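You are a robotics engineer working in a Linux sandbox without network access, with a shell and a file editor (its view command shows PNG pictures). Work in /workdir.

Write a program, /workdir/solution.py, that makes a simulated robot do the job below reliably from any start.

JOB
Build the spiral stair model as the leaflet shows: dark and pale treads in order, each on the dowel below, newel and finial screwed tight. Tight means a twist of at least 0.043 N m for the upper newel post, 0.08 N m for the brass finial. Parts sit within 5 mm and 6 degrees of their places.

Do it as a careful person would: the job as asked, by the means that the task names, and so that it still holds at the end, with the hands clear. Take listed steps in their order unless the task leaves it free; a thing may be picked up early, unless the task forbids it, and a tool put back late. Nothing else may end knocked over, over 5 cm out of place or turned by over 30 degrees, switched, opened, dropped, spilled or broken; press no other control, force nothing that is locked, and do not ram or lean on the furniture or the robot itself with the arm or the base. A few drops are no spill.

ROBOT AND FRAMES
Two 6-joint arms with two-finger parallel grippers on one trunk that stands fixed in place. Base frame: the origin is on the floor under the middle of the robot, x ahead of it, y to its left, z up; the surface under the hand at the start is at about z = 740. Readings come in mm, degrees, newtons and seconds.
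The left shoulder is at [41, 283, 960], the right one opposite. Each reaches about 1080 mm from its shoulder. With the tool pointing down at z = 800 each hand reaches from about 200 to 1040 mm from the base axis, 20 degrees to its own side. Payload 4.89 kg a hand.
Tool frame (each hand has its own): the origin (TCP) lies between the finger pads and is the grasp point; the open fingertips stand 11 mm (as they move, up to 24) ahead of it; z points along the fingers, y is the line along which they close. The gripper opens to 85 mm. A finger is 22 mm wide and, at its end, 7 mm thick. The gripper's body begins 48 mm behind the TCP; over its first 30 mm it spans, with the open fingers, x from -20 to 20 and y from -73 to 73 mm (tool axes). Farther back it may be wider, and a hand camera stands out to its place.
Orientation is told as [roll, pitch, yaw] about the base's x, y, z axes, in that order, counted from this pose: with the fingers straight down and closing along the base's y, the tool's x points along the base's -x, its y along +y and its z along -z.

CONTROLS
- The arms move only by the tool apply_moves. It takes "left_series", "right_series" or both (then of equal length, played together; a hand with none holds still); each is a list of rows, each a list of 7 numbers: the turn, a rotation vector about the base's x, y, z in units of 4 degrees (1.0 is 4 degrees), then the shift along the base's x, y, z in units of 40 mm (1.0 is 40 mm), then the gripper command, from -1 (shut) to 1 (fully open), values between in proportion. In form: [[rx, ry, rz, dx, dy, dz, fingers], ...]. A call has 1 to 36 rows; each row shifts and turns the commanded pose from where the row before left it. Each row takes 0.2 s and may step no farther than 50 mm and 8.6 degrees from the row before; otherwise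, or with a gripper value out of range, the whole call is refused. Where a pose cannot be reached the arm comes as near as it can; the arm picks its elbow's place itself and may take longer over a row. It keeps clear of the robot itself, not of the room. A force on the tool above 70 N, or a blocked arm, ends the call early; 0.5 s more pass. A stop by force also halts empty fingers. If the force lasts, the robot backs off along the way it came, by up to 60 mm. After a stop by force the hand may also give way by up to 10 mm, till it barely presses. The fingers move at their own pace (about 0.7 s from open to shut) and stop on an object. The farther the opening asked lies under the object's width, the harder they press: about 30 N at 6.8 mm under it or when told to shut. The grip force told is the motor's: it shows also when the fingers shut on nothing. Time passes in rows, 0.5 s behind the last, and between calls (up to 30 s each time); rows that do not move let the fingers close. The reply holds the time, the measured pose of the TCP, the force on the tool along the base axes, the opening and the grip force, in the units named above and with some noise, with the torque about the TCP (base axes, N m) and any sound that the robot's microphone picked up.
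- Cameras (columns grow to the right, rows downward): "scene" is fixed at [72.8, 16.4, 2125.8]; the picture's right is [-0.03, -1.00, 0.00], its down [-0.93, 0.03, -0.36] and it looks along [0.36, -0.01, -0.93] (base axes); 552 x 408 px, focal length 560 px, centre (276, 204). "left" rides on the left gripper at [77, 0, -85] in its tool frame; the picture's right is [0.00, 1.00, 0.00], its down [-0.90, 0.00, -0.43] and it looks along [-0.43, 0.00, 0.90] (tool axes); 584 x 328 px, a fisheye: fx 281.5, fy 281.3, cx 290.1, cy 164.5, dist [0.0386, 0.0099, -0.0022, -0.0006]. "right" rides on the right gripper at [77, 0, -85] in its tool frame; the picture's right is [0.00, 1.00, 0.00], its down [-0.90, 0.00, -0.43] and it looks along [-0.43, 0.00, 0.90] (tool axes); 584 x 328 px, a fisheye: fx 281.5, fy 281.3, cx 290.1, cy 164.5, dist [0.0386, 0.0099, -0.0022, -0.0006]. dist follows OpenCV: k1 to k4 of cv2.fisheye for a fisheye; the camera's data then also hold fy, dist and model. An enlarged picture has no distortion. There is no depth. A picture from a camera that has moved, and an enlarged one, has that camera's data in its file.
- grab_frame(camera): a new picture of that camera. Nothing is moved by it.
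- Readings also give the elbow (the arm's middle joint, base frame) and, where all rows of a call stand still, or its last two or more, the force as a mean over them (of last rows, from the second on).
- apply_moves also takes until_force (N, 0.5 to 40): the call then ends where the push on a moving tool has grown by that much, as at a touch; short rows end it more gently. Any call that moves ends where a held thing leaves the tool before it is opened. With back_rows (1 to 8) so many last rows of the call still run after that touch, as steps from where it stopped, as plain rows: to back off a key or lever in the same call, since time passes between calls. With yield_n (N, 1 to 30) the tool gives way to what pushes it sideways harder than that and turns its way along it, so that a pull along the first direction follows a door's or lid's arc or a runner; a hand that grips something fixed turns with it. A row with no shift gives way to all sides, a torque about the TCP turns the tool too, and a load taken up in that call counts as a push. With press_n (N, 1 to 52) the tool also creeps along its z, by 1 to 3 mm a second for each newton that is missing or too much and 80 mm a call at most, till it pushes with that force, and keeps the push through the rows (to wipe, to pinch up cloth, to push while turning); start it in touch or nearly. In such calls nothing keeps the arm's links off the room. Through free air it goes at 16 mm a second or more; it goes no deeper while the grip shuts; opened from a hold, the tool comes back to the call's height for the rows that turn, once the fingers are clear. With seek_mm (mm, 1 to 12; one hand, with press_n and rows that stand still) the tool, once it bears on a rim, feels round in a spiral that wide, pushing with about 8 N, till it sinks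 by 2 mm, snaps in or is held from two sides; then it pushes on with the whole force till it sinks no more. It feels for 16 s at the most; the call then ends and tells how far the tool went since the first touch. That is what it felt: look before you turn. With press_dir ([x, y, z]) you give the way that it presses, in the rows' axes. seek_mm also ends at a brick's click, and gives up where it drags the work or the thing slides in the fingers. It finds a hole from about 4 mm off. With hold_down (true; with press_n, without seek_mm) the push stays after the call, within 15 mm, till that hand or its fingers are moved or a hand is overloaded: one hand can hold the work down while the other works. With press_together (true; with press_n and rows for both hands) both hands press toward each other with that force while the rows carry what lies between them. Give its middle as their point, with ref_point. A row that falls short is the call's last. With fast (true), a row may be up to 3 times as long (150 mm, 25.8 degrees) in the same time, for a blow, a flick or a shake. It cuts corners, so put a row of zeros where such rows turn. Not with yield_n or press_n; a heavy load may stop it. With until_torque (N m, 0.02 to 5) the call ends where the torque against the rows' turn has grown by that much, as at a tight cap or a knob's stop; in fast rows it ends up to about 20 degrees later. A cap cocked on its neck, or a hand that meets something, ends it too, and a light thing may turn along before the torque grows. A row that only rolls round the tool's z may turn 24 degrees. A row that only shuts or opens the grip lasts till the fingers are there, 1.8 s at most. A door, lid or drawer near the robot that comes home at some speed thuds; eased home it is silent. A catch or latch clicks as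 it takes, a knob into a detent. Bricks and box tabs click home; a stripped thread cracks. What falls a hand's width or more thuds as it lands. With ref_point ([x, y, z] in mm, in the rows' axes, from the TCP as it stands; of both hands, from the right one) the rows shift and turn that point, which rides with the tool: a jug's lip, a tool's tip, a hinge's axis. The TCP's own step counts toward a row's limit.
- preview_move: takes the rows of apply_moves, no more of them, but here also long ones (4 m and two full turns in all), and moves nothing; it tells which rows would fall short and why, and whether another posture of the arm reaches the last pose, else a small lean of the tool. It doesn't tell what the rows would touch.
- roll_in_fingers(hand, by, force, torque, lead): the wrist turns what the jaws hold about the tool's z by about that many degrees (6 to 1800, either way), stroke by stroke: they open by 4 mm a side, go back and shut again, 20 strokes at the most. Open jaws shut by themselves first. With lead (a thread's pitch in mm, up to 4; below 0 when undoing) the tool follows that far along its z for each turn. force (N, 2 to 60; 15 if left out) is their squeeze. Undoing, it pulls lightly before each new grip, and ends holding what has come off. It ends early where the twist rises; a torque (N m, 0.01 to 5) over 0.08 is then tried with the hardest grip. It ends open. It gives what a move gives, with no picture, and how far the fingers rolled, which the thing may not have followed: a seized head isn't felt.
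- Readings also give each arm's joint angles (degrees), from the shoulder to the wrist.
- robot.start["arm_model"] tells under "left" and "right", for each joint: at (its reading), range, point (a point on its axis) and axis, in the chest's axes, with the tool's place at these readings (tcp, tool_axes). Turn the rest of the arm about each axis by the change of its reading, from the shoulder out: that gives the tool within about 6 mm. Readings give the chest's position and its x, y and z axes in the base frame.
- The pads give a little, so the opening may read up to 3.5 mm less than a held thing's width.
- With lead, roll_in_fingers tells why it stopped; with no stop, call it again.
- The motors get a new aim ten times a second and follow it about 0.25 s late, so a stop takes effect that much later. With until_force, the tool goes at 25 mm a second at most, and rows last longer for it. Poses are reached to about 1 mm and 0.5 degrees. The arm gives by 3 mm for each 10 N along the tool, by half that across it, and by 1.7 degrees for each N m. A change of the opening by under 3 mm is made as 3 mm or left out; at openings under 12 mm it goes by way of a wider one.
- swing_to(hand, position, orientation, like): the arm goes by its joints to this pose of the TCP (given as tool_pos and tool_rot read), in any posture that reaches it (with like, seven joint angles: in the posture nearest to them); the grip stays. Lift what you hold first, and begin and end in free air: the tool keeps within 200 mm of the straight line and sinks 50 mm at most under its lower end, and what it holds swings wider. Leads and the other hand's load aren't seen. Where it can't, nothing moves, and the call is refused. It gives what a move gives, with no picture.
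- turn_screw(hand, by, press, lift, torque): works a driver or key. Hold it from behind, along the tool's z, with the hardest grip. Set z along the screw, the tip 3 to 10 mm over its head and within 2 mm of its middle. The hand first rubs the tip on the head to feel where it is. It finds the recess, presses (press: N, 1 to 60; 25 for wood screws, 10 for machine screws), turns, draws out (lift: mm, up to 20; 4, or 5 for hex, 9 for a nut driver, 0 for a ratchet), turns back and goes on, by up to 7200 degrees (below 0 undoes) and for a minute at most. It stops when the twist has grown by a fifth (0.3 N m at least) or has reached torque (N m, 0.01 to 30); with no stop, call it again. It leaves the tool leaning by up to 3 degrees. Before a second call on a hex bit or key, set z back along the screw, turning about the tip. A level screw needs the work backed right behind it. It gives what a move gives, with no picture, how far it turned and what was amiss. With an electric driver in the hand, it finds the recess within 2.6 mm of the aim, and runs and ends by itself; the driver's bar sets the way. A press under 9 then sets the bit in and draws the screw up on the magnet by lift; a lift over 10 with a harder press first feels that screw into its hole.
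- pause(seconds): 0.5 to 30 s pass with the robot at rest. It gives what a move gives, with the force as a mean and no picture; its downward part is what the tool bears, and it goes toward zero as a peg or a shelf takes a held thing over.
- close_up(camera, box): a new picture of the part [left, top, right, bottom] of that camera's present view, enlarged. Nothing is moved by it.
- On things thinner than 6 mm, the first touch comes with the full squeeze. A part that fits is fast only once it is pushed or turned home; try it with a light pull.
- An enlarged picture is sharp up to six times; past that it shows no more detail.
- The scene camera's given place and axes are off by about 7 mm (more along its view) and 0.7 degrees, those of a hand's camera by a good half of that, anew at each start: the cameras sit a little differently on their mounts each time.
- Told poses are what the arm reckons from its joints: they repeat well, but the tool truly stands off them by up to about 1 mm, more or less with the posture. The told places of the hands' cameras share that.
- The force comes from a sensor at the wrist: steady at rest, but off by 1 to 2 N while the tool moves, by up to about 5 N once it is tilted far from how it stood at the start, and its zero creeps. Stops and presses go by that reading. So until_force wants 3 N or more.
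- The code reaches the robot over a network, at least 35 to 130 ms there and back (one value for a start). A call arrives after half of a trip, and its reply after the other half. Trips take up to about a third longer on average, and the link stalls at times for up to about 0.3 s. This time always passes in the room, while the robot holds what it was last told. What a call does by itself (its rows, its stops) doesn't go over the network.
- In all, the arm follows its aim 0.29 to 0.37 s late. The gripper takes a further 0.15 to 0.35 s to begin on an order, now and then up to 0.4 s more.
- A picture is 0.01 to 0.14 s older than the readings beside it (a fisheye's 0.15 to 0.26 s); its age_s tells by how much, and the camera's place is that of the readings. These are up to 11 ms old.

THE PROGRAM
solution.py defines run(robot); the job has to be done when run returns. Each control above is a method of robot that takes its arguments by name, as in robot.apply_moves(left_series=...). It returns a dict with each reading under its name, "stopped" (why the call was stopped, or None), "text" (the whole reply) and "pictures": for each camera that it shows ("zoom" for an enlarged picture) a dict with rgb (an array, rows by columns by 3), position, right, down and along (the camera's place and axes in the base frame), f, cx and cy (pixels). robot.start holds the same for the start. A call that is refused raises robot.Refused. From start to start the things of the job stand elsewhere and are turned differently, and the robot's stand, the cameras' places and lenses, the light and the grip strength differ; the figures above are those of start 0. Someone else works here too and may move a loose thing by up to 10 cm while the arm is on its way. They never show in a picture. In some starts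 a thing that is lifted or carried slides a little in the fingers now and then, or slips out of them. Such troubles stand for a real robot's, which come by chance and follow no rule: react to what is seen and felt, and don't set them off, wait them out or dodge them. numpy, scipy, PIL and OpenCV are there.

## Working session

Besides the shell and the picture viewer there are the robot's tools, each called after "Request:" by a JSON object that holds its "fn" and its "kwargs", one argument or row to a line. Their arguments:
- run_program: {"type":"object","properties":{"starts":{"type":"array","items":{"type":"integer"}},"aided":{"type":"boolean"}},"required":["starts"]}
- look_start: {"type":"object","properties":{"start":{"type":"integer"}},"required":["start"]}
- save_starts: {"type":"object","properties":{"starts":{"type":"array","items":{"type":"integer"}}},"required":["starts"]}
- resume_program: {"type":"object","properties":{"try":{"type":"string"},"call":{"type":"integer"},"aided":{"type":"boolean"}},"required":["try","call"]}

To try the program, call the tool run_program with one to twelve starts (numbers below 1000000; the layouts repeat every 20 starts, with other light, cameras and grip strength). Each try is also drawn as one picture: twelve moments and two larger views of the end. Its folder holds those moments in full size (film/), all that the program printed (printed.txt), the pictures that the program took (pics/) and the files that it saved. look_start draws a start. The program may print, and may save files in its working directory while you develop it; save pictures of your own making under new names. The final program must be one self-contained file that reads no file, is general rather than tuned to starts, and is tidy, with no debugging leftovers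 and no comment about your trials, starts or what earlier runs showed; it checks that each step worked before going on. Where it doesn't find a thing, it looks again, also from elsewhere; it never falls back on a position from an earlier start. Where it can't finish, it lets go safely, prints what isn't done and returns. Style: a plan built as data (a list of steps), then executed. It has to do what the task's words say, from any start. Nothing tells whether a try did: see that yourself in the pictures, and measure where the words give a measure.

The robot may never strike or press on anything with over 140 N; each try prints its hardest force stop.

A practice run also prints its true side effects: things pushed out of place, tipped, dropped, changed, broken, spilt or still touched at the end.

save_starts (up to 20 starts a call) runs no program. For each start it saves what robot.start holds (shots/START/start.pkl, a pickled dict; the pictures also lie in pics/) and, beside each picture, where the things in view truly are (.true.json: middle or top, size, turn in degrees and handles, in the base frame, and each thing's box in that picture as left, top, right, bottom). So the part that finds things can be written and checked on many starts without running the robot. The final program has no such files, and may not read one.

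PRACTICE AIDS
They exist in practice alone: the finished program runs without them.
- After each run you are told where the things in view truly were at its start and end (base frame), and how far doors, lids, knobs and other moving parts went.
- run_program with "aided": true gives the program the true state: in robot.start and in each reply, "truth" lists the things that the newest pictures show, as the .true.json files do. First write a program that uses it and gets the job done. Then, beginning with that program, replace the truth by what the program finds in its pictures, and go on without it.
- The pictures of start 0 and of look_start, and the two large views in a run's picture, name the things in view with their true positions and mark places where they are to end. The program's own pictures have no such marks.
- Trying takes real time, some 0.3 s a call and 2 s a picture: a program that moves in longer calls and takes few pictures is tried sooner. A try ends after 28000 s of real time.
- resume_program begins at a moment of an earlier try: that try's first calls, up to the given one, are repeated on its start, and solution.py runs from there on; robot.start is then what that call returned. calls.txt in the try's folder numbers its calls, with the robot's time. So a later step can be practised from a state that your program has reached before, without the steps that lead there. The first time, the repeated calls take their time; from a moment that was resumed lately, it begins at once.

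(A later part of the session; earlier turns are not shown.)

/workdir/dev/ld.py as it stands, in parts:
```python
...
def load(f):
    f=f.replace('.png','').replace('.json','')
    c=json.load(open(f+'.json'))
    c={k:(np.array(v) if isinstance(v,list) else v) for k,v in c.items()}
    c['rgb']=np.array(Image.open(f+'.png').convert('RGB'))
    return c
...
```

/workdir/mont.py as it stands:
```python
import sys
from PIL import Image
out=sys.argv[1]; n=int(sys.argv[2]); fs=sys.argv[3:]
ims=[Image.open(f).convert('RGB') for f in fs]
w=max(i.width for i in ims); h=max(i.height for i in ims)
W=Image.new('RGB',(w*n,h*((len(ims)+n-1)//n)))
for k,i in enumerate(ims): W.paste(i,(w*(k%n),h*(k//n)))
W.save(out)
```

```bash
cd /workdir; cat dev/p1b_kit.py dev/p2_hand.py
```

```text
# ---------------------------------------------------------------- the kit (mm, degrees)

TABLE = 740.0
THICK = 16.0
PLINTH_TOP = TABLE + 22.0
LOWER_SHOULDER = PLINTH_TOP + 106.0
POST_LENGTH = 114.0
UPPER_SHOULDER = LOWER_SHOULDER + POST_LENGTH
STUD = 13.0
COLLAR_HEIGHT = 12.0
FINIAL_RADIUS = 10.6
STEP_ANGLE = 24.0
HOLE = polar(42.0, -STEP_ANGLE / 2)
DOWEL = polar(42.0, STEP_ANGLE / 2)
DOWEL_HEIGHT = 7.0

TREAD = np.r_[polar(92.0, np.linspace(-13, 13, 5)), polar(16.0, np.arange(90, 271, 22.5))]
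LANDING = np.r_[[[115, -16, 0], [115, 38, 0], [12, 38, 0]], polar(16.0, np.arange(112.5, 271, 22.5))]
PLINTH = polar(95 * np.sqrt(2), np.arange(45, 360, 90))
STAND = polar(21 * np.sqrt(2), np.arange(45, 360, 90))
LEAFLET_WIDTH, LEAFLET_DEPTH, LEAFLET_HEIGHT = 430.0, 155.0, 270.0
POST_PROFILE = [(6, -POST_LENGTH), (6, -1.2), (5, 0), (3, 0), (3, STUD - 1.5), (2, STUD - 0.3)]
FINIAL_PROFILE = [(10.5, 0), (10.5, 13.5), (6, 15.5), (10.2, 20.3), (10.6, 25.5), (7.5, 31), (1, 34.3)]

BORE_RIMS = along_circle((0, 0, 0), 6.23, 32, True), along_circle(HOLE, 3.0, 16, True)
TREAD_FACE = Face(along_polygon(TREAD, 2.0), *BORE_RIMS)
LANDING_FACE = Face(along_polygon(LANDING, 2.0), *BORE_RIMS)
PLINTH_FACE = Face(along_polygon(PLINTH, 5.0))
COLLAR_FACE = Face(along_circle((0, 0, 0), 13.0, 64), along_circle((0, 0, 0), 6.2, 32, True))
POST_SHAPE = Turned(POST_PROFILE)
FINIAL_SHAPE = Turned(FINIAL_PROFILE)
MODELS = {"pale": TREAD_FACE, "dark": TREAD_FACE, "landing": LANDING_FACE, "collar": COLLAR_FACE,
          "post": POST_SHAPE, "finial": FINIAL_SHAPE, "plinth": PLINTH_FACE}


def grid(*axes):
    return np.stack(np.meshgrid(*axes, indexing="ij"), -1).reshape(-1, len(axes))


def slab(outline, bottom):
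    """Points all over a flat part whose top is at z = 0."""
    middle = outline.mean(0)
    rim = along_polygon(outline, 4.0)[0]
    return np.concatenate([outline, rim, rim + [0, 0, bottom]] + [middle + s * (rim[::3] - middle) for s in (0.3, 0.65)])


def rod(radius, bottom, top):
    return polar(radius, np.arange(0, 360, 45), np.linspace(bottom, top, int((top - bottom) / 5) + 2)[:, None]).reshape(-1, 3)


def leaflet_body():
    y, s = grid(np.linspace(-0.5, 0.5, 45) * (LEAFLET_WIDTH + 20), np.linspace(0, 2, 50)).T
    return np.c_[s * LEAFLET_DEPTH, y, (1 - abs(1 - s)) * LEAFLET_HEIGHT]


TREAD_BODY = np.r_[slab(TREAD, -THICK), [DOWEL + [0, 0, DOWEL_HEIGHT]]]
BODIES = {"pale": TREAD_BODY, "dark": TREAD_BODY,
          "landing": np.r_[slab(LANDING, -THICK), grid(np.linspace(38, 113, 16), [34.5], np.linspace(6, 42, 7))],
          "collar": rod(13, -COLLAR_HEIGHT, 0), "post": np.r_[rod(6, -POST_LENGTH, 0), rod(3, 0, STUD)],
          "finial": rod(FINIAL_RADIUS, 0, 34.5), "plinth": np.r_[slab(PLINTH, TABLE - PLINTH_TOP), rod(6, 0, 106), rod(3, 106, 106 + STUD)],
          "stand": slab(STAND, -22), "leaflet": leaflet_body()}


class Part:
    def __init__(self, kind, pose):
        self.kind, self.pose = kind, pose

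    def body(self):
        return carry(self.pose, BODIES[self.kind])

    def middle(self):
        body = self.body()
        return (body.max(0) + body.min(0)) / 2


def lying_finial(middle, yaw):
    """A finial on its side with its ball toward yaw."""
    return frame([middle[0], middle[1], TABLE + FINIAL_RADIUS], turn("z", yaw) @ turn("y", 90)) @ frame([0, 0, -17])


# ---------------------------------------------------------------- arms

class Trouble(Exception):
    """A step did not go as it should."""


CAMERA_AT = np.array([77.0, 0.0, -85.0])
CAMERA_LOOKS = unit([-0.4305, 0.0, 0.9026])
REAL_JOINTS = [0, 1, 3, 4, 5, 6]


class Arm:
    """The joint chain of one arm, in the posture with the elbow up and the wrist outward."""

    def __init__(self, model, chest):
        self.rest = np.array(model["at"], float)[REAL_JOINTS]
        self.limits = np.array(model["range"], float)[REAL_JOINTS]
        self.points = np.array(model["point"], float)[REAL_JOINTS] + chest
        self.axes = unit(np.array(model["axis"], float)[REAL_JOINTS])
        self.tool = frame(np.array(model["tcp"]) + chest, Rotation.from_matrix(np.array(model["tool_axes"]).T).as_matrix())

    def forward(self, joints):
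        """The tool's pose, and a point and the direction of each joint's axis."""
        turns = Rotation.from_rotvec(self.axes * (joints - self.rest)[:, None], degrees=True).as_matrix()
        pose, points, axes = np.eye(4), [], []
        for point, axis, r in zip(self.points, self.axes, turns):
            points.append(carry(pose, point))
            axes.append(pose[:3, :3] @ axis)
            pose = pose @ frame(point - r @ point, r)
        return pose @ self.tool, np.array(points), np.array(axes)

    def solve(self, goal, seed=None):
        """Joint angles for a tool pose, or None. The last joint's limit is left to the caller."""
        joints = np.array(self.rest if seed is None else seed, float)
        for _ in range(30):
            pose, points, axes = self.forward(joints)
            error = np.r_[goal[:3, 3] - pose[:3, 3], 200 * Rotation.from_matrix(goal[:3, :3] @ pose[:3, :3].T).as_rotvec()]
            if np.linalg.norm(error) < 0.3:
                joints[5] = wrap(joints[5])
                within = (joints > self.limits[:, 0] + 3) & (joints < self.limits[:, 1] - 3)
                return joints if within[:5].all() and joints[2] > 12 else None
            jacobian = np.r_[np.cross(axes, pose[:3, 3] - points).T, 200 * axes.T]
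            step = np.degrees(np.linalg.solve(jacobian.T @ jacobian + 100 * np.eye(6), jacobian.T @ error))
            step[:5] *= min(1.0, 20 / (np.abs(step[:5]).max() + 1e-9))
            joints += step
            joints[2] = max(joints[2], 4.0)
        return None

    def reaches(self, goal, margin=1.5):
        joints = self.solve(goal)
        return joints is not None and abs(joints[5]) < self.limits[5, 1] - margin


class Hand:
    """One arm with its gripper and camera."""

    def __init__(self, robot, side):
        self.robot, self.side = robot, side
        self.sign = 1.0 if side == "left" else -1.0
        self.arm = Arm(robot.start["arm_model"][side], np.array(robot.start["chest position"], float))
        self.lens = robot.start["pictures"][side]
        self.mount = np.eye(4)
        self.opening = 85.0
        self.note(robot.start)
        self.camera = inv(self.pose) @ View(self.lens).told

    def note(self, reply):
        def read(name):
            return np.array(reply[f"{self.side}_{name}"], float)
        self.reply = reply
        self.pose = frame(read("tool_pos"), turn("xyz", read("tool_rot")) @ DOWN)
        self.force, self.torque = read("contact_force"), read("ft_torque")
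        self.gap, self.squeeze = float(read("finger_gap")), float(read("finger_force"))
        self.joints = read("joint angles")[REAL_JOINTS]
        return reply

    def play(self, poses, **options):
        """Send the tool through the poses, one a row. Returns why it stopped early, or None."""
        rows = []
        for before, pose in zip([self.pose] + poses, poses):
            spin = Rotation.from_matrix(pose[:3, :3] @ before[:3, :3].T).as_rotvec(degrees=True)
            shift = pose[:3, 3] - before[:3, 3]
            rows.append([float(x) for x in (*spin / 4, *shift / 40, self.opening / 42.5 - 1)])
        for first in range(0, len(rows), 36):
            reply = self.robot.apply_moves(**{f"{self.side}_series": rows[first:first + 36]}, **options)
            if self.note(reply)["stopped"]:
                return reply["stopped"]
        return None

    def line(self, start, goal, step=40.0):
        """Poses along a straight line; the tool turns the way round that the last joint allows."""
        spin = Rotation.from_matrix(goal[:3, :3] @ start[:3, :3].T).as_rotvec(degrees=True)
        roll = 0.0
        if np.linalg.norm(spin) > 10:
            a, b = self.arm.solve(start), self.arm.solve(goal)
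            if a is not None and b is not None:
                roll = -self.sign * (b[5] - a[5])
        rest = Rotation.from_matrix(goal[:3, :3] @ turn("z", -roll) @ start[:3, :3].T).as_rotvec(degrees=True)
        shift = goal[:3, 3] - start[:3, 3]
        turning = np.linalg.norm(rest + roll * start[:3, 2]) + 0.1 * np.linalg.norm(rest)
        count = int(np.ceil(max(np.linalg.norm(shift) / step, turning / 7.8, 1)))
        return [frame(start[:3, 3] + s * shift,
                      Rotation.from_rotvec(s * rest, degrees=True).as_matrix() @ start[:3, :3] @ turn("z", s * roll))
                for s in np.arange(1, count + 1) / count]

    def move(self, *goals, step=40.0, settle=3, **options):
        poses = [self.pose]
        for goal in goals:
            poses += self.line(poses[-1], goal, step)
        return self.play(poses[1:] + [poses[-1]] * settle, **options)

    def jaws(self, opening):
        self.opening = float(np.clip(opening, 0, 85))
        self.play([self.pose] * 3)

    def picture(self):
        reply = self.robot.grab_frame(camera=self.side)
        return View(reply["pictures"][self.side], self.mount)

    def enlarge(self, box):
        reply = self.robot.close_up(camera=self.side, box=[int(round(x)) for x in box])
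        return View(reply["pictures"]["zoom"], self.mount)

    def zoom(self, points, margin=1.1):
        """An enlarged picture that holds these points."""
        eye = carry(inv(self.pose @ self.camera @ self.mount), points)
        flat = eye[:, :2] / np.maximum(eye[:, 2:], 1.0)
        middle, half = (flat.max(0) + flat.min(0)) / 2, margin * (flat.max(0) - flat.min(0)).max() / 2
        wide = View(self.lens)
        corners = middle + half * np.array([[-1, 0], [1, 0], [0, -1], [0, 1]])
        pixels = wide.project(np.c_[corners, np.ones(4)], np.eye(4))
        return self.enlarge(np.clip(np.r_[pixels.min(0), pixels.max(0)], 0, np.tile(wide.size, 2)))


def looking_at(point, distance, yaw, lean=0.0):
    """The tool pose that has the point in the middle of the hand's picture."""
    pose = tool((0, 0, 0), yaw, lean)
    return shifted(pose, np.asarray(point) - carry(pose, CAMERA_AT + distance * CAMERA_LOOKS))
```

```bash
cd /workdir; cat dev/p3_find.py dev/x1.py dev/t_find.py dev/ld.py
```

```text
# ---------------------------------------------------------------- finding things on the table

CELL = 2.0
CHART_X, CHART_Y = np.arange(150, 1200, CELL), np.arange(-750, 750, CELL)
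FLAT = (9, 9, 0.3, 0.1, 0.1, 12)


def tints(view):
    """Redness, blueness and brightness of each pixel, as logarithms counted from the table's green."""
    light = np.log(view.smooth + 3)
    tint = np.stack([light[..., 0] - light[..., 1], light[..., 2] - light[..., 1], light[..., 1]], -1)
    green = (tint[..., 0] < -0.15) & (tint[..., 1] > -0.25) & (tint[..., 2] > 3.6)
    return tint - (np.median(tint[green], axis=0) if green.sum() > 500 else np.float32([-0.31, -0.03, 4.6]))


def materials(tint):
    red, blue, light = np.moveaxis(tint, -1, 0)
    table = (red < 0.15) & (blue > -0.25)
    brass = (blue < -0.52) & (red < 0.5 - 0.3 * blue)
    plain = ~table & (blue > -0.16) & (red < 0.43)
    cherry = ~brass & (red > 0.73)
    return {"table": table, "brass": brass, "grey": plain & (light < 0.15), "paper": plain & (light > 0.15),
            "cherry": cherry, "wood": ~(table | brass | plain | cherry)}


def hide(view, clusters):
    """Mark the pixels behind these clusters of points as unusable."""
    view.hidden = np.zeros(view.rgb.shape[:2], np.uint8)
    for points in clusters:
        pixels = np.int32(np.clip(view.project(points), -8000, 8000))
        cv2.fillConvexPoly(view.hidden, cv2.convexHull(pixels), 1)
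    return view


def shows(view, points):
    pixels = view.project(points)
    return view.inside(pixels, 4) & (view.sample(pixels, view.hidden) == 0)


class Chart:
    """A map of the table: for each material, the share of the views that show it at each place."""

    def __init__(self, views, z):
        self.z = z
        places = np.stack(np.broadcast_arrays(CHART_X[:, None], CHART_Y, z), -1)
        votes, count = {}, 0
        for view in views:
            seen = shows(view, places)
            count = count + seen
            for name, there in materials(view.sample(view.project(places), tints(view))).items():
                votes[name] = votes.get(name, 0) + (there & seen)
        self.share = {name: np.float32(v / np.maximum(count, 1)) for name, v in votes.items()}

    @staticmethod
    def cells(points):
        return (np.asarray(points)[..., :2] - [CHART_X[0], CHART_Y[0]]) / CELL

    def at(self, name, points):
        i, j = np.clip(np.round(self.cells(points)), 0, [len(CHART_X) - 1, len(CHART_Y) - 1]).astype(int).T
        return self.share[name][i, j]

    def search(self, field, outline, yaws, least, most, around=None):
        """Poses at which the outline lies on the field, with none of it (or with `around`) next to the outline."""
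        middle = (outline.max(0) + outline.min(0)) / 2
        half = int(np.linalg.norm(outline - middle, axis=1).max() / CELL) + 9
        scores = []
        for yaw in yaws:
            inside = np.zeros((2 * half + 1,) * 2, np.uint8)
            corners = carry(level((0, 0, 0), yaw), outline - middle)[:, 1::-1] / CELL + half
            cv2.fillPoly(inside, [np.int32(np.round(corners))], 1)
            distance = cv2.distanceTransform(1 - inside, cv2.DIST_L2, 3) * CELL
            ring = (distance > 5) & (distance < 13)
            score = cv2.filter2D(field, -1, np.float32(inside / inside.sum() - (around is None) * ring / ring.sum()))
            scores.append(score if around is None else score * cv2.filter2D(around, -1, np.float32(ring / ring.sum())))
        best, which, found = np.max(scores, axis=0), np.argmax(scores, axis=0), []
        while len(found) < most and best.max() > least:
            i, j = np.unravel_index(best.argmax(), best.shape)
            found.append(level((CHART_X[i], CHART_Y[j], self.z), yaws[which[i, j]]) @ frame(-middle))
            taken = self.cells(carry(found[-1], outline))[:, ::-1]
            cv2.polylines(best, [np.int32(taken)], True, 0, 12)
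            cv2.fillPoly(best, [np.int32(taken)], 0)
        return found

    def blobs(self, name, smallest, largest):
        """Middle and long direction of each patch of that material with an area between these (square mm)."""
        mask = cv2.morphologyEx(np.uint8(self.share[name] > 0.45), cv2.MORPH_CLOSE, np.ones((3, 3), np.uint8))
        count, labels = cv2.connectedComponents(mask)
        for label in range(1, count):
            i, j = np.nonzero(labels == label)
            if smallest < len(i) * CELL ** 2 < largest:
                xy = np.c_[CHART_X[i], CHART_Y[j]]
                long = np.linalg.eigh(np.cov(xy.T))[1][:, 1]
                yield xy.mean(0), float(np.degrees(np.arctan2(long[1], long[0])))


def best_views(views, points, count=2):
    """The views that show these points whole and most nearly from above."""
    def merit(view):
        return shows(view, points).mean() + 0.3 * unit(view.pose[:3, 3] - points.mean(0))[2]
    ranked = sorted(views, key=merit, reverse=True)
    return ranked[:1] + [view for view in ranked[1:count] if shows(view, points).all()]


def best_fit(views, guesses, reaches=(8, 6, 4, 2, 1)):
    """Of several guesses at a part on the table, the one that the pictures confirm best, and that share."""
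    fits = []
    for part in guesses:
        lying = abs(part.pose[2, 2]) < 0.5
        slack = (0.3, 9, 9, 25, 0.1, 0.1) if lying else FLAT
        pose, share = fit_model(views, MODELS[part.kind], part.pose, slack, reaches)
        fits.append((Part(part.kind, pose), share))
    return max(fits, key=lambda fit: fit[1])


def shade_of(view, pose):
    """Whether the tread at this pose is dark or pale."""
    spots = carry(pose, grid([15, 25, 60, 70, 80], [-8, 0, 8], [0]))
    red, blue, light = np.median(view.sample(view.project(spots), tints(view)), axis=0)
    return "pale" if light - 3 * (red + blue) > -0.68 else "dark"


def find_flat_parts(views, chart):
    found = []
    for kind, material, outline, most in (("pale", "wood", TREAD, 16), ("landing", "cherry", LANDING, 2)):
        about = frame((outline.max(0) + outline.min(0)) / 2)
        for pose in chart.search(chart.share[material], outline, np.arange(0, 360, 7.5), 0.4, most):
            pose = at_height(pose, TABLE + THICK)
            seen = best_views(views, carry(pose, outline), 1)
            guesses = [Part(kind, pose @ about @ level((0, 0, 0), yaw) @ inv(about)) for yaw in (0, 180)]
            part, share = best_fit(seen, guesses)
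            if share > 0.65:
                found.append(Part(shade_of(seen[0], part.pose), part.pose) if kind == "pale" else part)
    return found


def find_small_parts(views, chart, keep_off):
    fits = []
    for xy, yaw in chart.blobs("brass", 150, 1300):
        if all(np.linalg.norm(xy - centre) > radius for centre, radius in keep_off):
            seen = best_views(views, rod(25, 0, 1) + [*xy, TABLE], 1)
            guesses = [Part("collar", level([*xy, TABLE + COLLAR_HEIGHT], 0)), Part("finial", level([*xy, TABLE], 0))]
            guesses += [Part("finial", lying_finial(xy, yaw + by)) for by in (0, 180, 45, 225, -45, 135)]
            fits.append(best_fit(seen, guesses, (6, 4, 2, 1)))
    best = {part.kind: part for part, share in sorted(fits, key=lambda fit: fit[1]) if share > 0.45}
    return list(best.values())


def find_fixtures(views, chart):
    """The plinth (its yaw is known only up to a quarter turn), the post's stand and the leaflet."""
    top = Chart(views, PLINTH_TOP)
    grey, found = top.share["grey"] + 0.7 * top.share["brass"], []
    for pose in top.search(grey, PLINTH, np.arange(0, 90, 5.0), 0.45, 1, top.share["table"]):
        found.append(best_fit(best_views(views, carry(pose, PLINTH)), [Part("plinth", pose)])[0])
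    found += [Part("stand", pose) for pose in top.search(grey, STAND, np.arange(0, 90, 15.0), 0.45, 1, top.share["table"])]
    floor = Chart(views, TABLE)
    ahead = np.roll(floor.share["table"], int(14 / CELL), axis=0)
    strip = np.array([[0, -1, 0], [8, -1, 0], [8, 1, 0], [0, 1, 0]]) * [1, LEAFLET_WIDTH / 2, 1]
    found += [Part("leaflet", pose) for pose in floor.search(floor.share["paper"] * ahead, strip, np.arange(-40, 41, 2.0), 0.2, 1)]
    return found
def run(robot):
    L=Hand(robot,"left"); R=Hand(robot,"right")
    for h in (L,R):
        h.note(L.reply)
        h.move(at_height(h.pose,1110), tool([380,480*h.sign,1110],0))
    for h in (L,R):
        h.note(L.reply)
        for x,y,lean in ((450,400,15),(740,400,8),(700,120,5),(450,120,15)):
            h.move(tool([x,y*h.sign,1110],0,lean)); h.enlarge([126,0,454,328])
            if h.reply["stopped"]: print(h.reply["stopped"])
        h.move(tool([380,480*h.sign,1110],0))
from ld import *; import time
exec(''.join(open(f).read() for f in ('p1_geom.py','p1b_kit.py','p2_hand.py','p3_find.py')))
ims=[]
for d in sys.argv[1:]:
    s=int(d.split('start')[1]); t0=time.time()
    views=[View(load(f)) for f in sorted(glob.glob(f'../runs/{d}/pics/*zoom.png'))[:8]]
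    for v in views:
        T=v.told@inv(frame(CAMERA_AT,np.array([[0,1,0],[-.9026,0,-.4305],CAMERA_LOOKS]).T))
        hide(v,[carry(T,grid([-16,17],[sg*36,sg*64],[-30,16])) for sg in (1,-1)]+[carry(T,grid([-20,25],[sg*25,sg*80],[-60,-22])) for sg in (1,-1)]+[carry(T,grid([-20,22],[-40,40],[-60,-44]))])
    ch=Chart(views,TABLE+9)
    fx=find_fixtures(views,ch)
    ps=fx+find_flat_parts(views,ch)+find_small_parts(views,ch,[(p.pose[:2,3],100 if p.kind=='plinth' else 28) for p in fx if p.kind!='leaflet'])
    print(d,round(time.time()-t0,1),[ (k,sum(p.kind==k for p in ps)) for k in BODIES])
    errs=[]
    for t in truth(s):
        k=[k for k in ('dark','pale','landing','collar','plinth','post') if k in t['name']][0]; k='stand' if k=='post' else k
        c=[(np.linalg.norm(carry(p.pose,(BODIES[k].max(0)+BODIES[k].min(0))/2)[:2]-t['centre'][:2]),wrap(yaw_of(p.pose)-t['yaw'])) for p in ps if p.kind==k]
        errs.append(k[:2]+':%.0f/%.0f'%min(c) if c else k+' MISSING')
    print('  ',' '.join(errs))
    S=ch.share; im=np.uint8(255*np.clip(np.stack([S['wood']+S['cherry']+S['brass']+.8*S['paper']+.3*S['grey'],.3*S['table']+.6*S['wood']+S['brass']+.8*S['paper']+.3*S['grey'],.8*S['paper']+.6*S['grey']],-1),0,1)).copy()
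    for p in ps:
        b=p.body(); b=b[b[:,2]<800]
        for i,j in ch.cells(b).astype(int):
            if 0<=i<im.shape[0] and 0<=j<im.shape[1]: im[i,j]=(0,120,255)
    ims.append(im)
sheet(ims,2)
import json,pickle,numpy as np,sys,glob,cv2
from PIL import Image
sys.path.insert(0,'/workdir/dev')
def load(f):
    f=f.replace('.png','').replace('.json','')
    c=json.load(open(f+'.json'))
    c={k:(np.array(v) if isinstance(v,list) else v) for k,v in c.items()}
    c['rgb']=np.array(Image.open(f+'.png').convert('RGB'))
    return c
def truth(s):
    T={}
    for c in ('scene','left','right'):
        for t in json.load(open(f'/workdir/shots/{s%20}/pics/000_{c}.true.json'))['things']: T[(t['name'],tuple(t['centre']))]=t
    return list(T.values())
def overlay(view,pts,col=(255,0,255),im=None,k=1):
    if im is None: im=cv2.resize(view.rgb.astype(np.uint8),None,fx=k,fy=k,interpolation=cv2.INTER_CUBIC)
    for u in (view.project(pts)+.5)*k-.5:
        if np.all(np.abs(u)<5000): cv2.circle(im,(int(round(u[0]*16)),int(round(u[1]*16))),16,col,-1,cv2.LINE_AA,4)
    return im
def sheet(ims,n,out='/workdir/pics/a.png',size=None):
    if size: ims=[cv2.resize(i,(size,int(size*i.shape[0]/i.shape[1])),interpolation=cv2.INTER_AREA) for i in ims]
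    w=max(i.shape[1] for i in ims); h=max(i.shape[0] for i in ims)
    W=Image.new('RGB',(w*n,h*((len(ims)+n-1)//n)))
    for k,i in enumerate(ims): W.paste(Image.fromarray(np.uint8(i)),(w*(k%n),h*(k//n)))
    W.save(out)
```

View /workdir/start0/pics/000_scene.png

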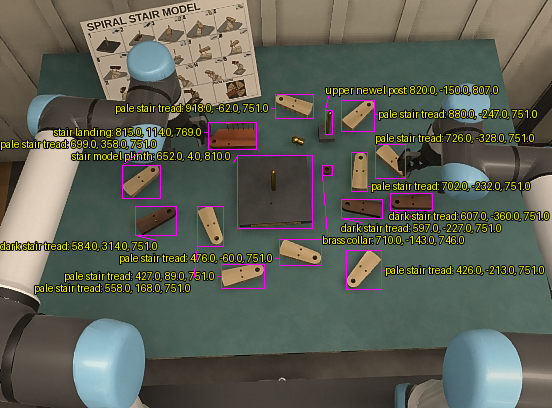

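```bash
cd /workdir/dev; cat m2.py; cat reach.py | head -60; python3 t_find.py 008_start0 008_start2 008_start7 008_start18; ls ../runs/*; ls ../runs/008_start0/pics
```

```text
from ld import *; from p1_geom import *
for s,cs in ((0,[(82,421),(475,352),(476,57)]),(3,[(641-584,1034-584),(1075-584,973-584),(1090-584,636-584)])):
    v=View(load(f'../runs/003_start{s}/pics/005_zoom'))
    u=583-np.array(cs,float); a,b=v.on_plane(u[:2],740); d=unit(b-a); r=v.rays(u[2]); e=v.pose[:3,3]
    t=e+r*((b-e)@d)/(r@d); print(a,b,np.linalg.norm(b-a),t-b,np.linalg.norm(t-b))
# hand-eye from run 005
def calibrate(views,edges,pose,zslack=1.0):
    points,directions=edges; outward=np.cross(directions,[0,0,1.0]); found=[]
    for v in views:
        p,share=fit_model([v],edges,pose,np.array([9,9,5,.5,.5,9]),(6,5,4,3,1.5,.7,.5))
        p,share=fit_model([v],edges,p,np.array([9,9,5,3,3,9]),(.7,.5))
        print(np.round(p[:3,3],2),round(yaw_of(p),2),round(tilt_of(p),2),round(share,2))
        at,n,good,_=match_edges(v,carry(p,points),directions@p[:3,:3].T,outward@p[:3,:3].T,.5)
        found.append((v,points[good],at[good],n[good]))
    def res(x):
        m=nudge(x[:6]); P=pose@nudge(x[6:12])
        return np.concatenate([np.sum((v.project(carry(P,p),v.told@m)-at)*n,1)/v.scale(P[:3,3]) for v,p,at,n in found]+[x[:12]*.3/np.array([5,5,5,.6,.6,.6,20,20,zslack,.3,.3,10])])
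    r=least_squares(res,np.zeros(12),loss='cauchy',f_scale=.3)
    print(np.round(r.x,2),np.std(r.fun)); return nudge(r.x[:6])
fs=sorted(glob.glob('../runs/005_start0/pics/*zoom.png'))
views=[View(load(f)) for f in fs]
part=level([558,168,756],21)@frame([-38,0,0])
calibrate(views[:4],TREAD_EDGES,part,5)
m=calibrate(views[:8],TREAD_EDGES,part,5)
np.save('m0.npy',m)
for f in fs:
    v=View(load(f),m)
    p0=part if f!=fs[-1] else raised(part,160)
    p,share=fit_model([v],TREAD_EDGES,p0,np.array([9,9,5,1,1,9]),(6,5,4,3,1.5))
    p,share=fit_model([v],TREAD_EDGES,p,np.array([9,9,5,3,3,9]),(1.5,.7,.5))
    print(np.round(p[:3,3],2),round(yaw_of(p),2),round(tilt_of(p),2),round(share,2), np.round((inv(v.pose)@p)[:3,3],2))
from ld import *; from base import *
class Kin:
    def __init__(s,m,chest):
        k=[0,1,3,4,5,6]
        s.q0=np.radians(np.array(m['at'])[k]); s.rng=np.radians(np.array(m['range'])[k])
        s.pt=np.array(m['point'])[k]+chest; s.ax=np.array(m['axis'])[k]; s.ax/=np.linalg.norm(s.ax,axis=1)[:,None]
        s.tcp=np.array(m['tcp'])+chest; s.R=np.array(m['tool_axes']).T
    def fk(s,q):
        R=np.eye(3); t=np.zeros(3); P=[];A=[]
        Rs=Rot.from_rotvec(s.ax*(q-s.q0)[:,None]).as_matrix()
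        for p,a,Ri in zip(s.pt,s.ax,Rs):
            P.append(R@p+t); A.append(R@a); t=t+R@(p-Ri@p); R=R@Ri
        return R@s.tcp+t,R@s.R,np.array(P),np.array(A)
    def ik(s,p,R):
        q=s.q0.copy()
        for i in range(60):
            t,Rt,P,A=s.fk(q)
            e=np.r_[p-t,200*Rot.from_matrix(R@Rt.T).as_rotvec()]
            if np.linalg.norm(e)<.3: 
                q[5]=(q[5]+np.pi)%(2*np.pi)-np.pi
                return np.degrees(q)
            J=np.r_[np.cross(A,t-P).T,200*A.T]
            d=np.linalg.solve(J.T@J+100*np.eye(6),J.T@e)
            d[:5]*=min(1,.3/np.abs(d[:5]).max()); q+=d; q[2]=max(q[2],.05)
        return None
def truth(s):
    T={}
    for c in ('scene','left','right'):
        for t in json.load(open(f'/workdir/shots/{s}/pics/000_{c}.true.json'))['things']: T[(t['name'],tuple(t['centre']))]=t
    return list(T.values())
if __name__=='__main__':
  for s in range(20):
    d=pickle.load(open(f'../shots/{s}/start.pkl','rb'))
    K={h:Kin(d['arm_model'][h],np.array(d['chest position'])) for h in ('left','right')}
    def ok(p,yaw):
        o=''
        for h in K:
            q=K[h].ik(np.array(p),rpy(0,0,yaw))
            if q is not None and q[2]>12: o+=h[0].upper() if abs(q[5])<173 else h[0]
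        return o or '-'
    out=[]
    for t in truth(s):
        c=np.array(t['centre']); a=np.radians(t['yaw']); u=np.array([np.cos(a),np.sin(a),0])
        if 'plinth' in t['name']:
            pl=[]
            for k in range(13):
                b=a+np.radians(-90+24*k); v=np.array([np.cos(b),np.sin(b),0])
                p=c+58*v; p[2]=920 if k<6 else 1035
                pl.append(ok(p,np.degrees(b)+180))
        elif 'post' in t['name']: out.append('post:'+ok([c[0],c[1],900],0))
        elif 'collar' in t['name']: out.append('col:'+ok(c+[0,0,20],0))
        else:
            r=ok(c+20*u+[0,0,15],t['yaw']+180)
            out.append(t['name'][0 if 'landing' not in t['name'] else 6]+':'+r+(str(t['centre'][:2])+str(t['yaw']) if r=='-' else ''))
    print(s,' '.join(pl),'|',' '.join(out))
008_start0 6.7 [('pale', 9), ('dark', 3), ('landing', 1), ('collar', 0), ('post', 0), ('finial', 1), ('plinth', 1), ('stand', 1), ('leaflet', 1)]
   pl:1/90 da:1/-0 pa:2/0 pa:1/1 pa:0/-0 da:1/1 pa:0/0 pa:2/1 pa:2/0 da:2/0 pa:1/0 pa:2/-1 pa:2/-0 la:0/0 collar MISSING st:4/90
008_start2 6.4 [('pale', 9), ('dark', 3), ('landing', 1), ('collar', 1), ('post', 0), ('finial', 1), ('plinth', 1), ('stand', 1), ('leaflet', 1)]
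   pl:4/90 da:5/0 pa:3/0 pa:11/-0 pa:4/0 da:11/-0 pa:6/-0 pa:10/-0 pa:4/-0 da:11/0 pa:10/-0 pa:4/-0 pa:11/-0 la:4/0 co:11/146 st:6/90
008_start7 6.4 [('pale', 9), ('dark', 3), ('landing', 1), ('collar', 1), ('post', 0), ('finial', 0), ('plinth', 1), ('stand', 1), ('leaflet', 1)]
   pl:5/-1 da:7/-1 pa:6/-1 pa:3/0 pa:7/-1 da:6/0 pa:6/-0 pa:4/0 pa:4/-1 da:8/-0 pa:4/0 pa:6/-1 pa:5/0 la:8/-1 co:8/177 st:8/90
008_start18 6.7 [('pale', 9), ('dark', 2), ('landing', 1), ('collar', 0), ('post', 0), ('finial', 0), ('plinth', 1), ('stand', 1), ('leaflet', 1)]
   pl:4/90 da:535/165 pa:5/0 pa:6/0 pa:2/0 da:5/-0 pa:8/-0 pa:4/0 pa:2/0 da:5/-0 pa:5/-0 pa:8/0 pa:5/0 la:1/-0 collar MISSING st:4/90
../runs/002_start0:
calls.txt
film
film.png
pics
printed.txt
solution.py

../runs/003_start0:
calls.txt
film
film.png
pics
printed.txt
solution.py

../runs/003_start1:
calls.txt
film
film.png
pics
printed.txt
solution.py

../runs/003_start2:
calls.txt
film
film.png
pics
printed.txt
solution.py

../runs/003_start3:
calls.txt
film
film.png
pics
printed.txt
solution.py

../runs/004_start0:
calls.txt
film
film.png
pics
printed.txt
solution.py

../runs/005_start0:
calls.txt
film
film.png
pics
printed.txt
solution.py

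../runs/006_start0:
calls.txt
film
film.png
pics
printed.txt
solution.py

../runs/007_start0:
calls.txt
film
film.png
pics
printed.txt
solution.py

../runs/008_start0:
calls.txt
film
film.png
pics
printed.txt
solution.py

../runs/008_start18:
calls.txt
film
film.png
pics
printed.txt
solution.py

../runs/008_start2:
calls.txt
film
film.png
pics
printed.txt
solution.py

../runs/008_start7:
calls.txt
film
film.png
pics
printed.txt
solution.py
000_left.json
000_left.png
000_right.json
000_right.png
000_scene.json
000_scene.png
005_zoom.json
005_zoom.png
007_zoom.json
007_zoom.png
010_zoom.json
010_zoom.png
012_zoom.json
012_zoom.png
016_zoom.json
016_zoom.png
018_zoom.json
018_zoom.png
021_zoom.json
021_zoom.png
023_zoom.json
023_zoom.png
```

View /workdir/pics/a.png

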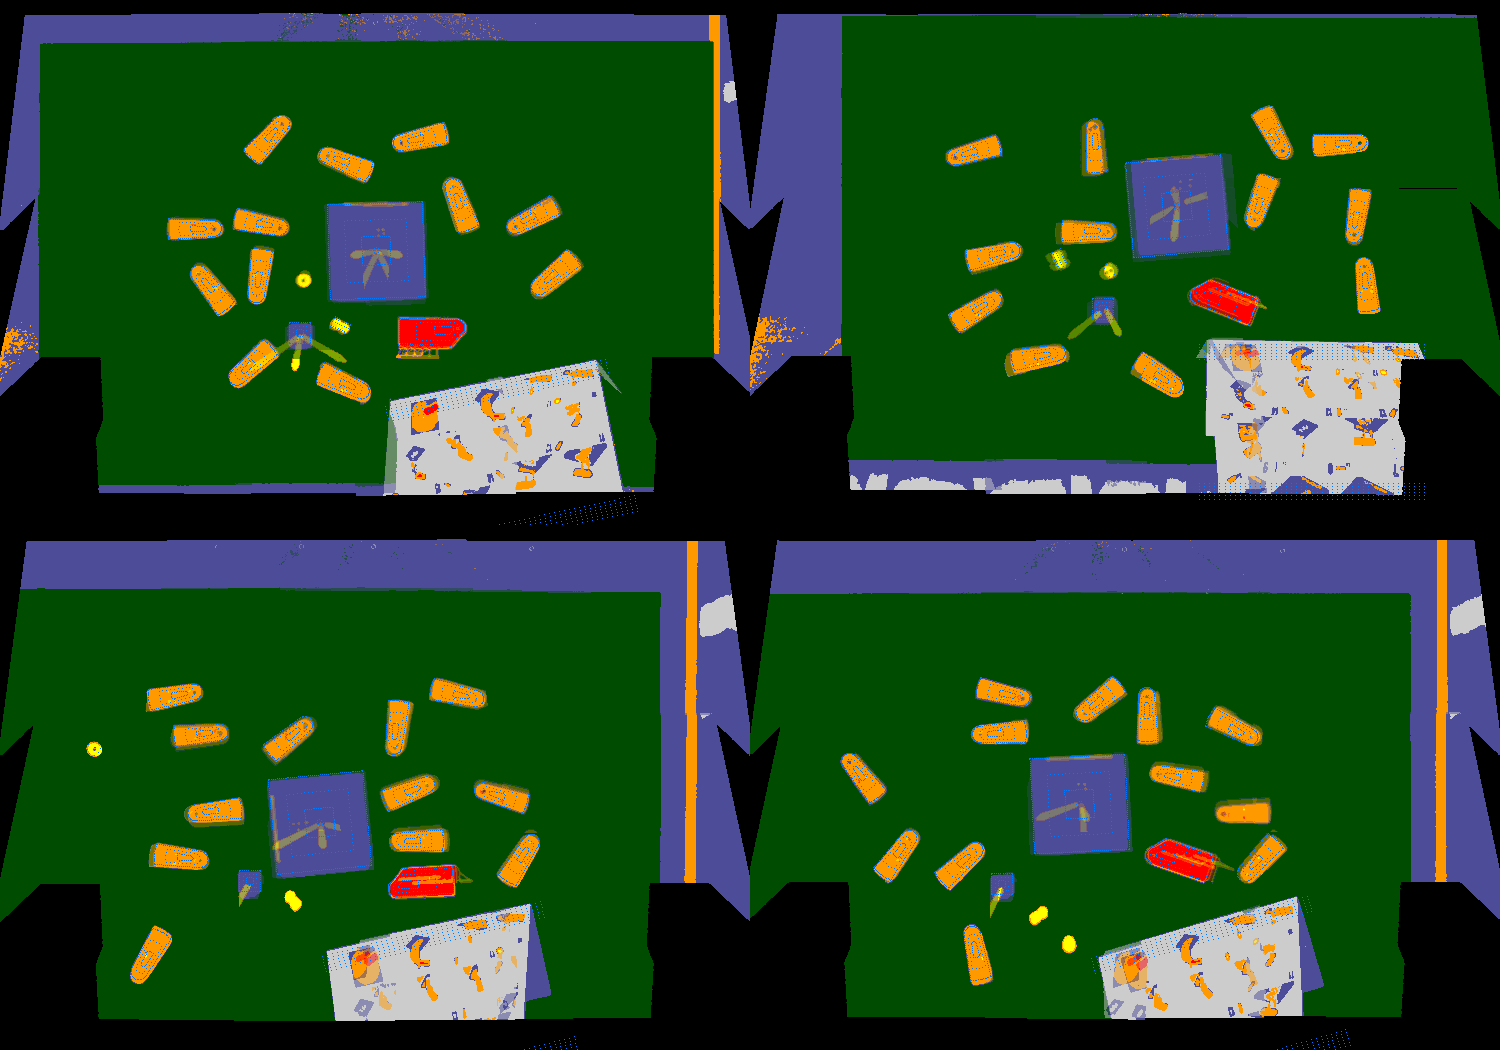

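```bash
cd /workdir; python3 mont.py pics/b.png 3 runs/006_start0/pics/*zoom.png; ls runs/006_start0/pics runs/007_start0/pics; cat runs/007_start0/calls.txt | cut -c1-200 | head -50
```

```text
runs/006_start0/pics:
000_left.json
000_left.png
000_right.json
000_right.png
000_scene.json
000_scene.png
050_zoom.json
050_zoom.png
052_zoom.json
052_zoom.png
054_zoom.json
054_zoom.png
058_zoom.json
058_zoom.png
060_zoom.json
060_zoom.png
063_zoom.json
063_zoom.png

runs/007_start0/pics:
000_left.json
000_left.png
000_right.json
000_right.png
000_scene.json
000_scene.png
016_left.json
016_left.png
019_left.json
019_left.png
022_left.json
022_left.png
025_left.json
025_left.png
028_left.json
028_left.png
031_left.json
031_left.png
047_zoom.json
047_zoom.png
049_zoom.json
049_zoom.png
052_zoom.json
052_zoom.png
054_zoom.json
054_zoom.png
1 2.3 s apply_moves
2 6.1 s apply_moves
3 11.6 s apply_moves
4 17.1 s apply_moves
5 22.5 s apply_moves
6 28.0 s apply_moves
7 33.5 s apply_moves
8 39.0 s apply_moves
9 39.0 s grab_frame
10 44.5 s apply_moves
11 44.6 s grab_frame
12 50.1 s apply_moves
13 50.2 s grab_frame
14 55.7 s apply_moves
15 55.8 s grab_frame
16 61.2 s apply_moves
17 61.3 s grab_frame
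18 66.8 s apply_moves
19 66.9 s grab_frame
20 68.3 s apply_moves
21 69.8 s apply_moves
22 71.3 s apply_moves
23 72.7 s apply_moves
24 74.2 s apply_moves
25 75.7 s apply_moves
26 77.1 s apply_moves
27 78.6 s apply_moves
28 83.9 s apply_moves
29 88.1 s apply_moves
30 89.6 s apply_moves
31 89.7 s close_up
32 93.4 s apply_moves
33 93.5 s close_up
34 97.2 s apply_moves
35 97.2 s close_up
36 100.7 s apply_moves
37 100.8 s close_up
```

```bash
cd /workdir/dev; python3 -c "
from ld import *
d=pickle.load(open('../shots/0/start.pkl','rb'))
print(d.keys())
for h in ('left','right'):
    m=d['arm_model'][h]
    for k,v in m.items(): print(h,k,np.round(v,2).tolist() if not isinstance(v,str) else v)
"; ls ../runs/007_start0/film; python3 ../mont.py ../pics/b.png 3 ../runs/006_start0/pics/*zoom.png
```

```text
dict_keys(['stopped', 'text', 'time', 'left_tool_pos', 'left_tool_rot', 'left_contact_force', 'left_ft_torque', 'left_finger_gap', 'left_finger_force', 'left_joint angles', 'left_elbow', 'right_tool_pos', 'right_tool_rot', 'right_contact_force', 'right_ft_torque', 'right_finger_gap', 'right_finger_force', 'right_joint angles', 'right_elbow', 'chest position', 'chest axes', 'pictures', 'arm_model'])
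left at [7.99, 15.43, 0.0, 82.51, 97.96, 90.02, 8.05]
left range [[-170.0, 170.0], [-95.0, 112.0], [0.0, 0.0], [2.0, 164.0], [-66.0, 273.0], [-170.0, 170.0], [-175.0, 175.0]]
left point [[60.0, 420.0, 0.0], [40.8, 283.3, 0.0], [40.8, 283.3, 0.0], [171.0, 397.3, 409.7], [555.5, 343.4, 355.5], [537.8, 217.6, 355.5], [636.9, 203.7, 255.6]]
left axis [[0.0, 0.0, -1.0], [0.14, 0.99, 0.0], [0.0, 0.0, 0.0], [0.14, 0.99, 0.0], [-0.14, -0.99, 0.0], [0.99, -0.14, 0.0], [-0.0, -0.0, 1.0]]
00_0s.png
01_12s.png
02_17s.png
03_28s.png
04_39s.png
05_45s.png
06_56s.png
07_61s.png
08_73s.png
09_84s.png
10_90s.png
11_101s.pngTraceback (most recent call last):
  File "<string>", line 7, in <module>
    for k,v in m.items(): print(h,k,np.round(v,2).tolist() if not isinstance(v,str) else v)
                                    ~~~~~~~~^^^^^
    return _wrapfunc(a, 'round', decimals=decimals, out=out)
    return _wrapit(obj, method, *args, **kwds)
    result = getattr(arr, method)(*args, **kwds)
numpy._core._exceptions._UFuncOutputCastingError: Cannot cast ufunc 'multiply' output from dtype('float64') to dtype('bool') with casting rule 'same_kind'
```

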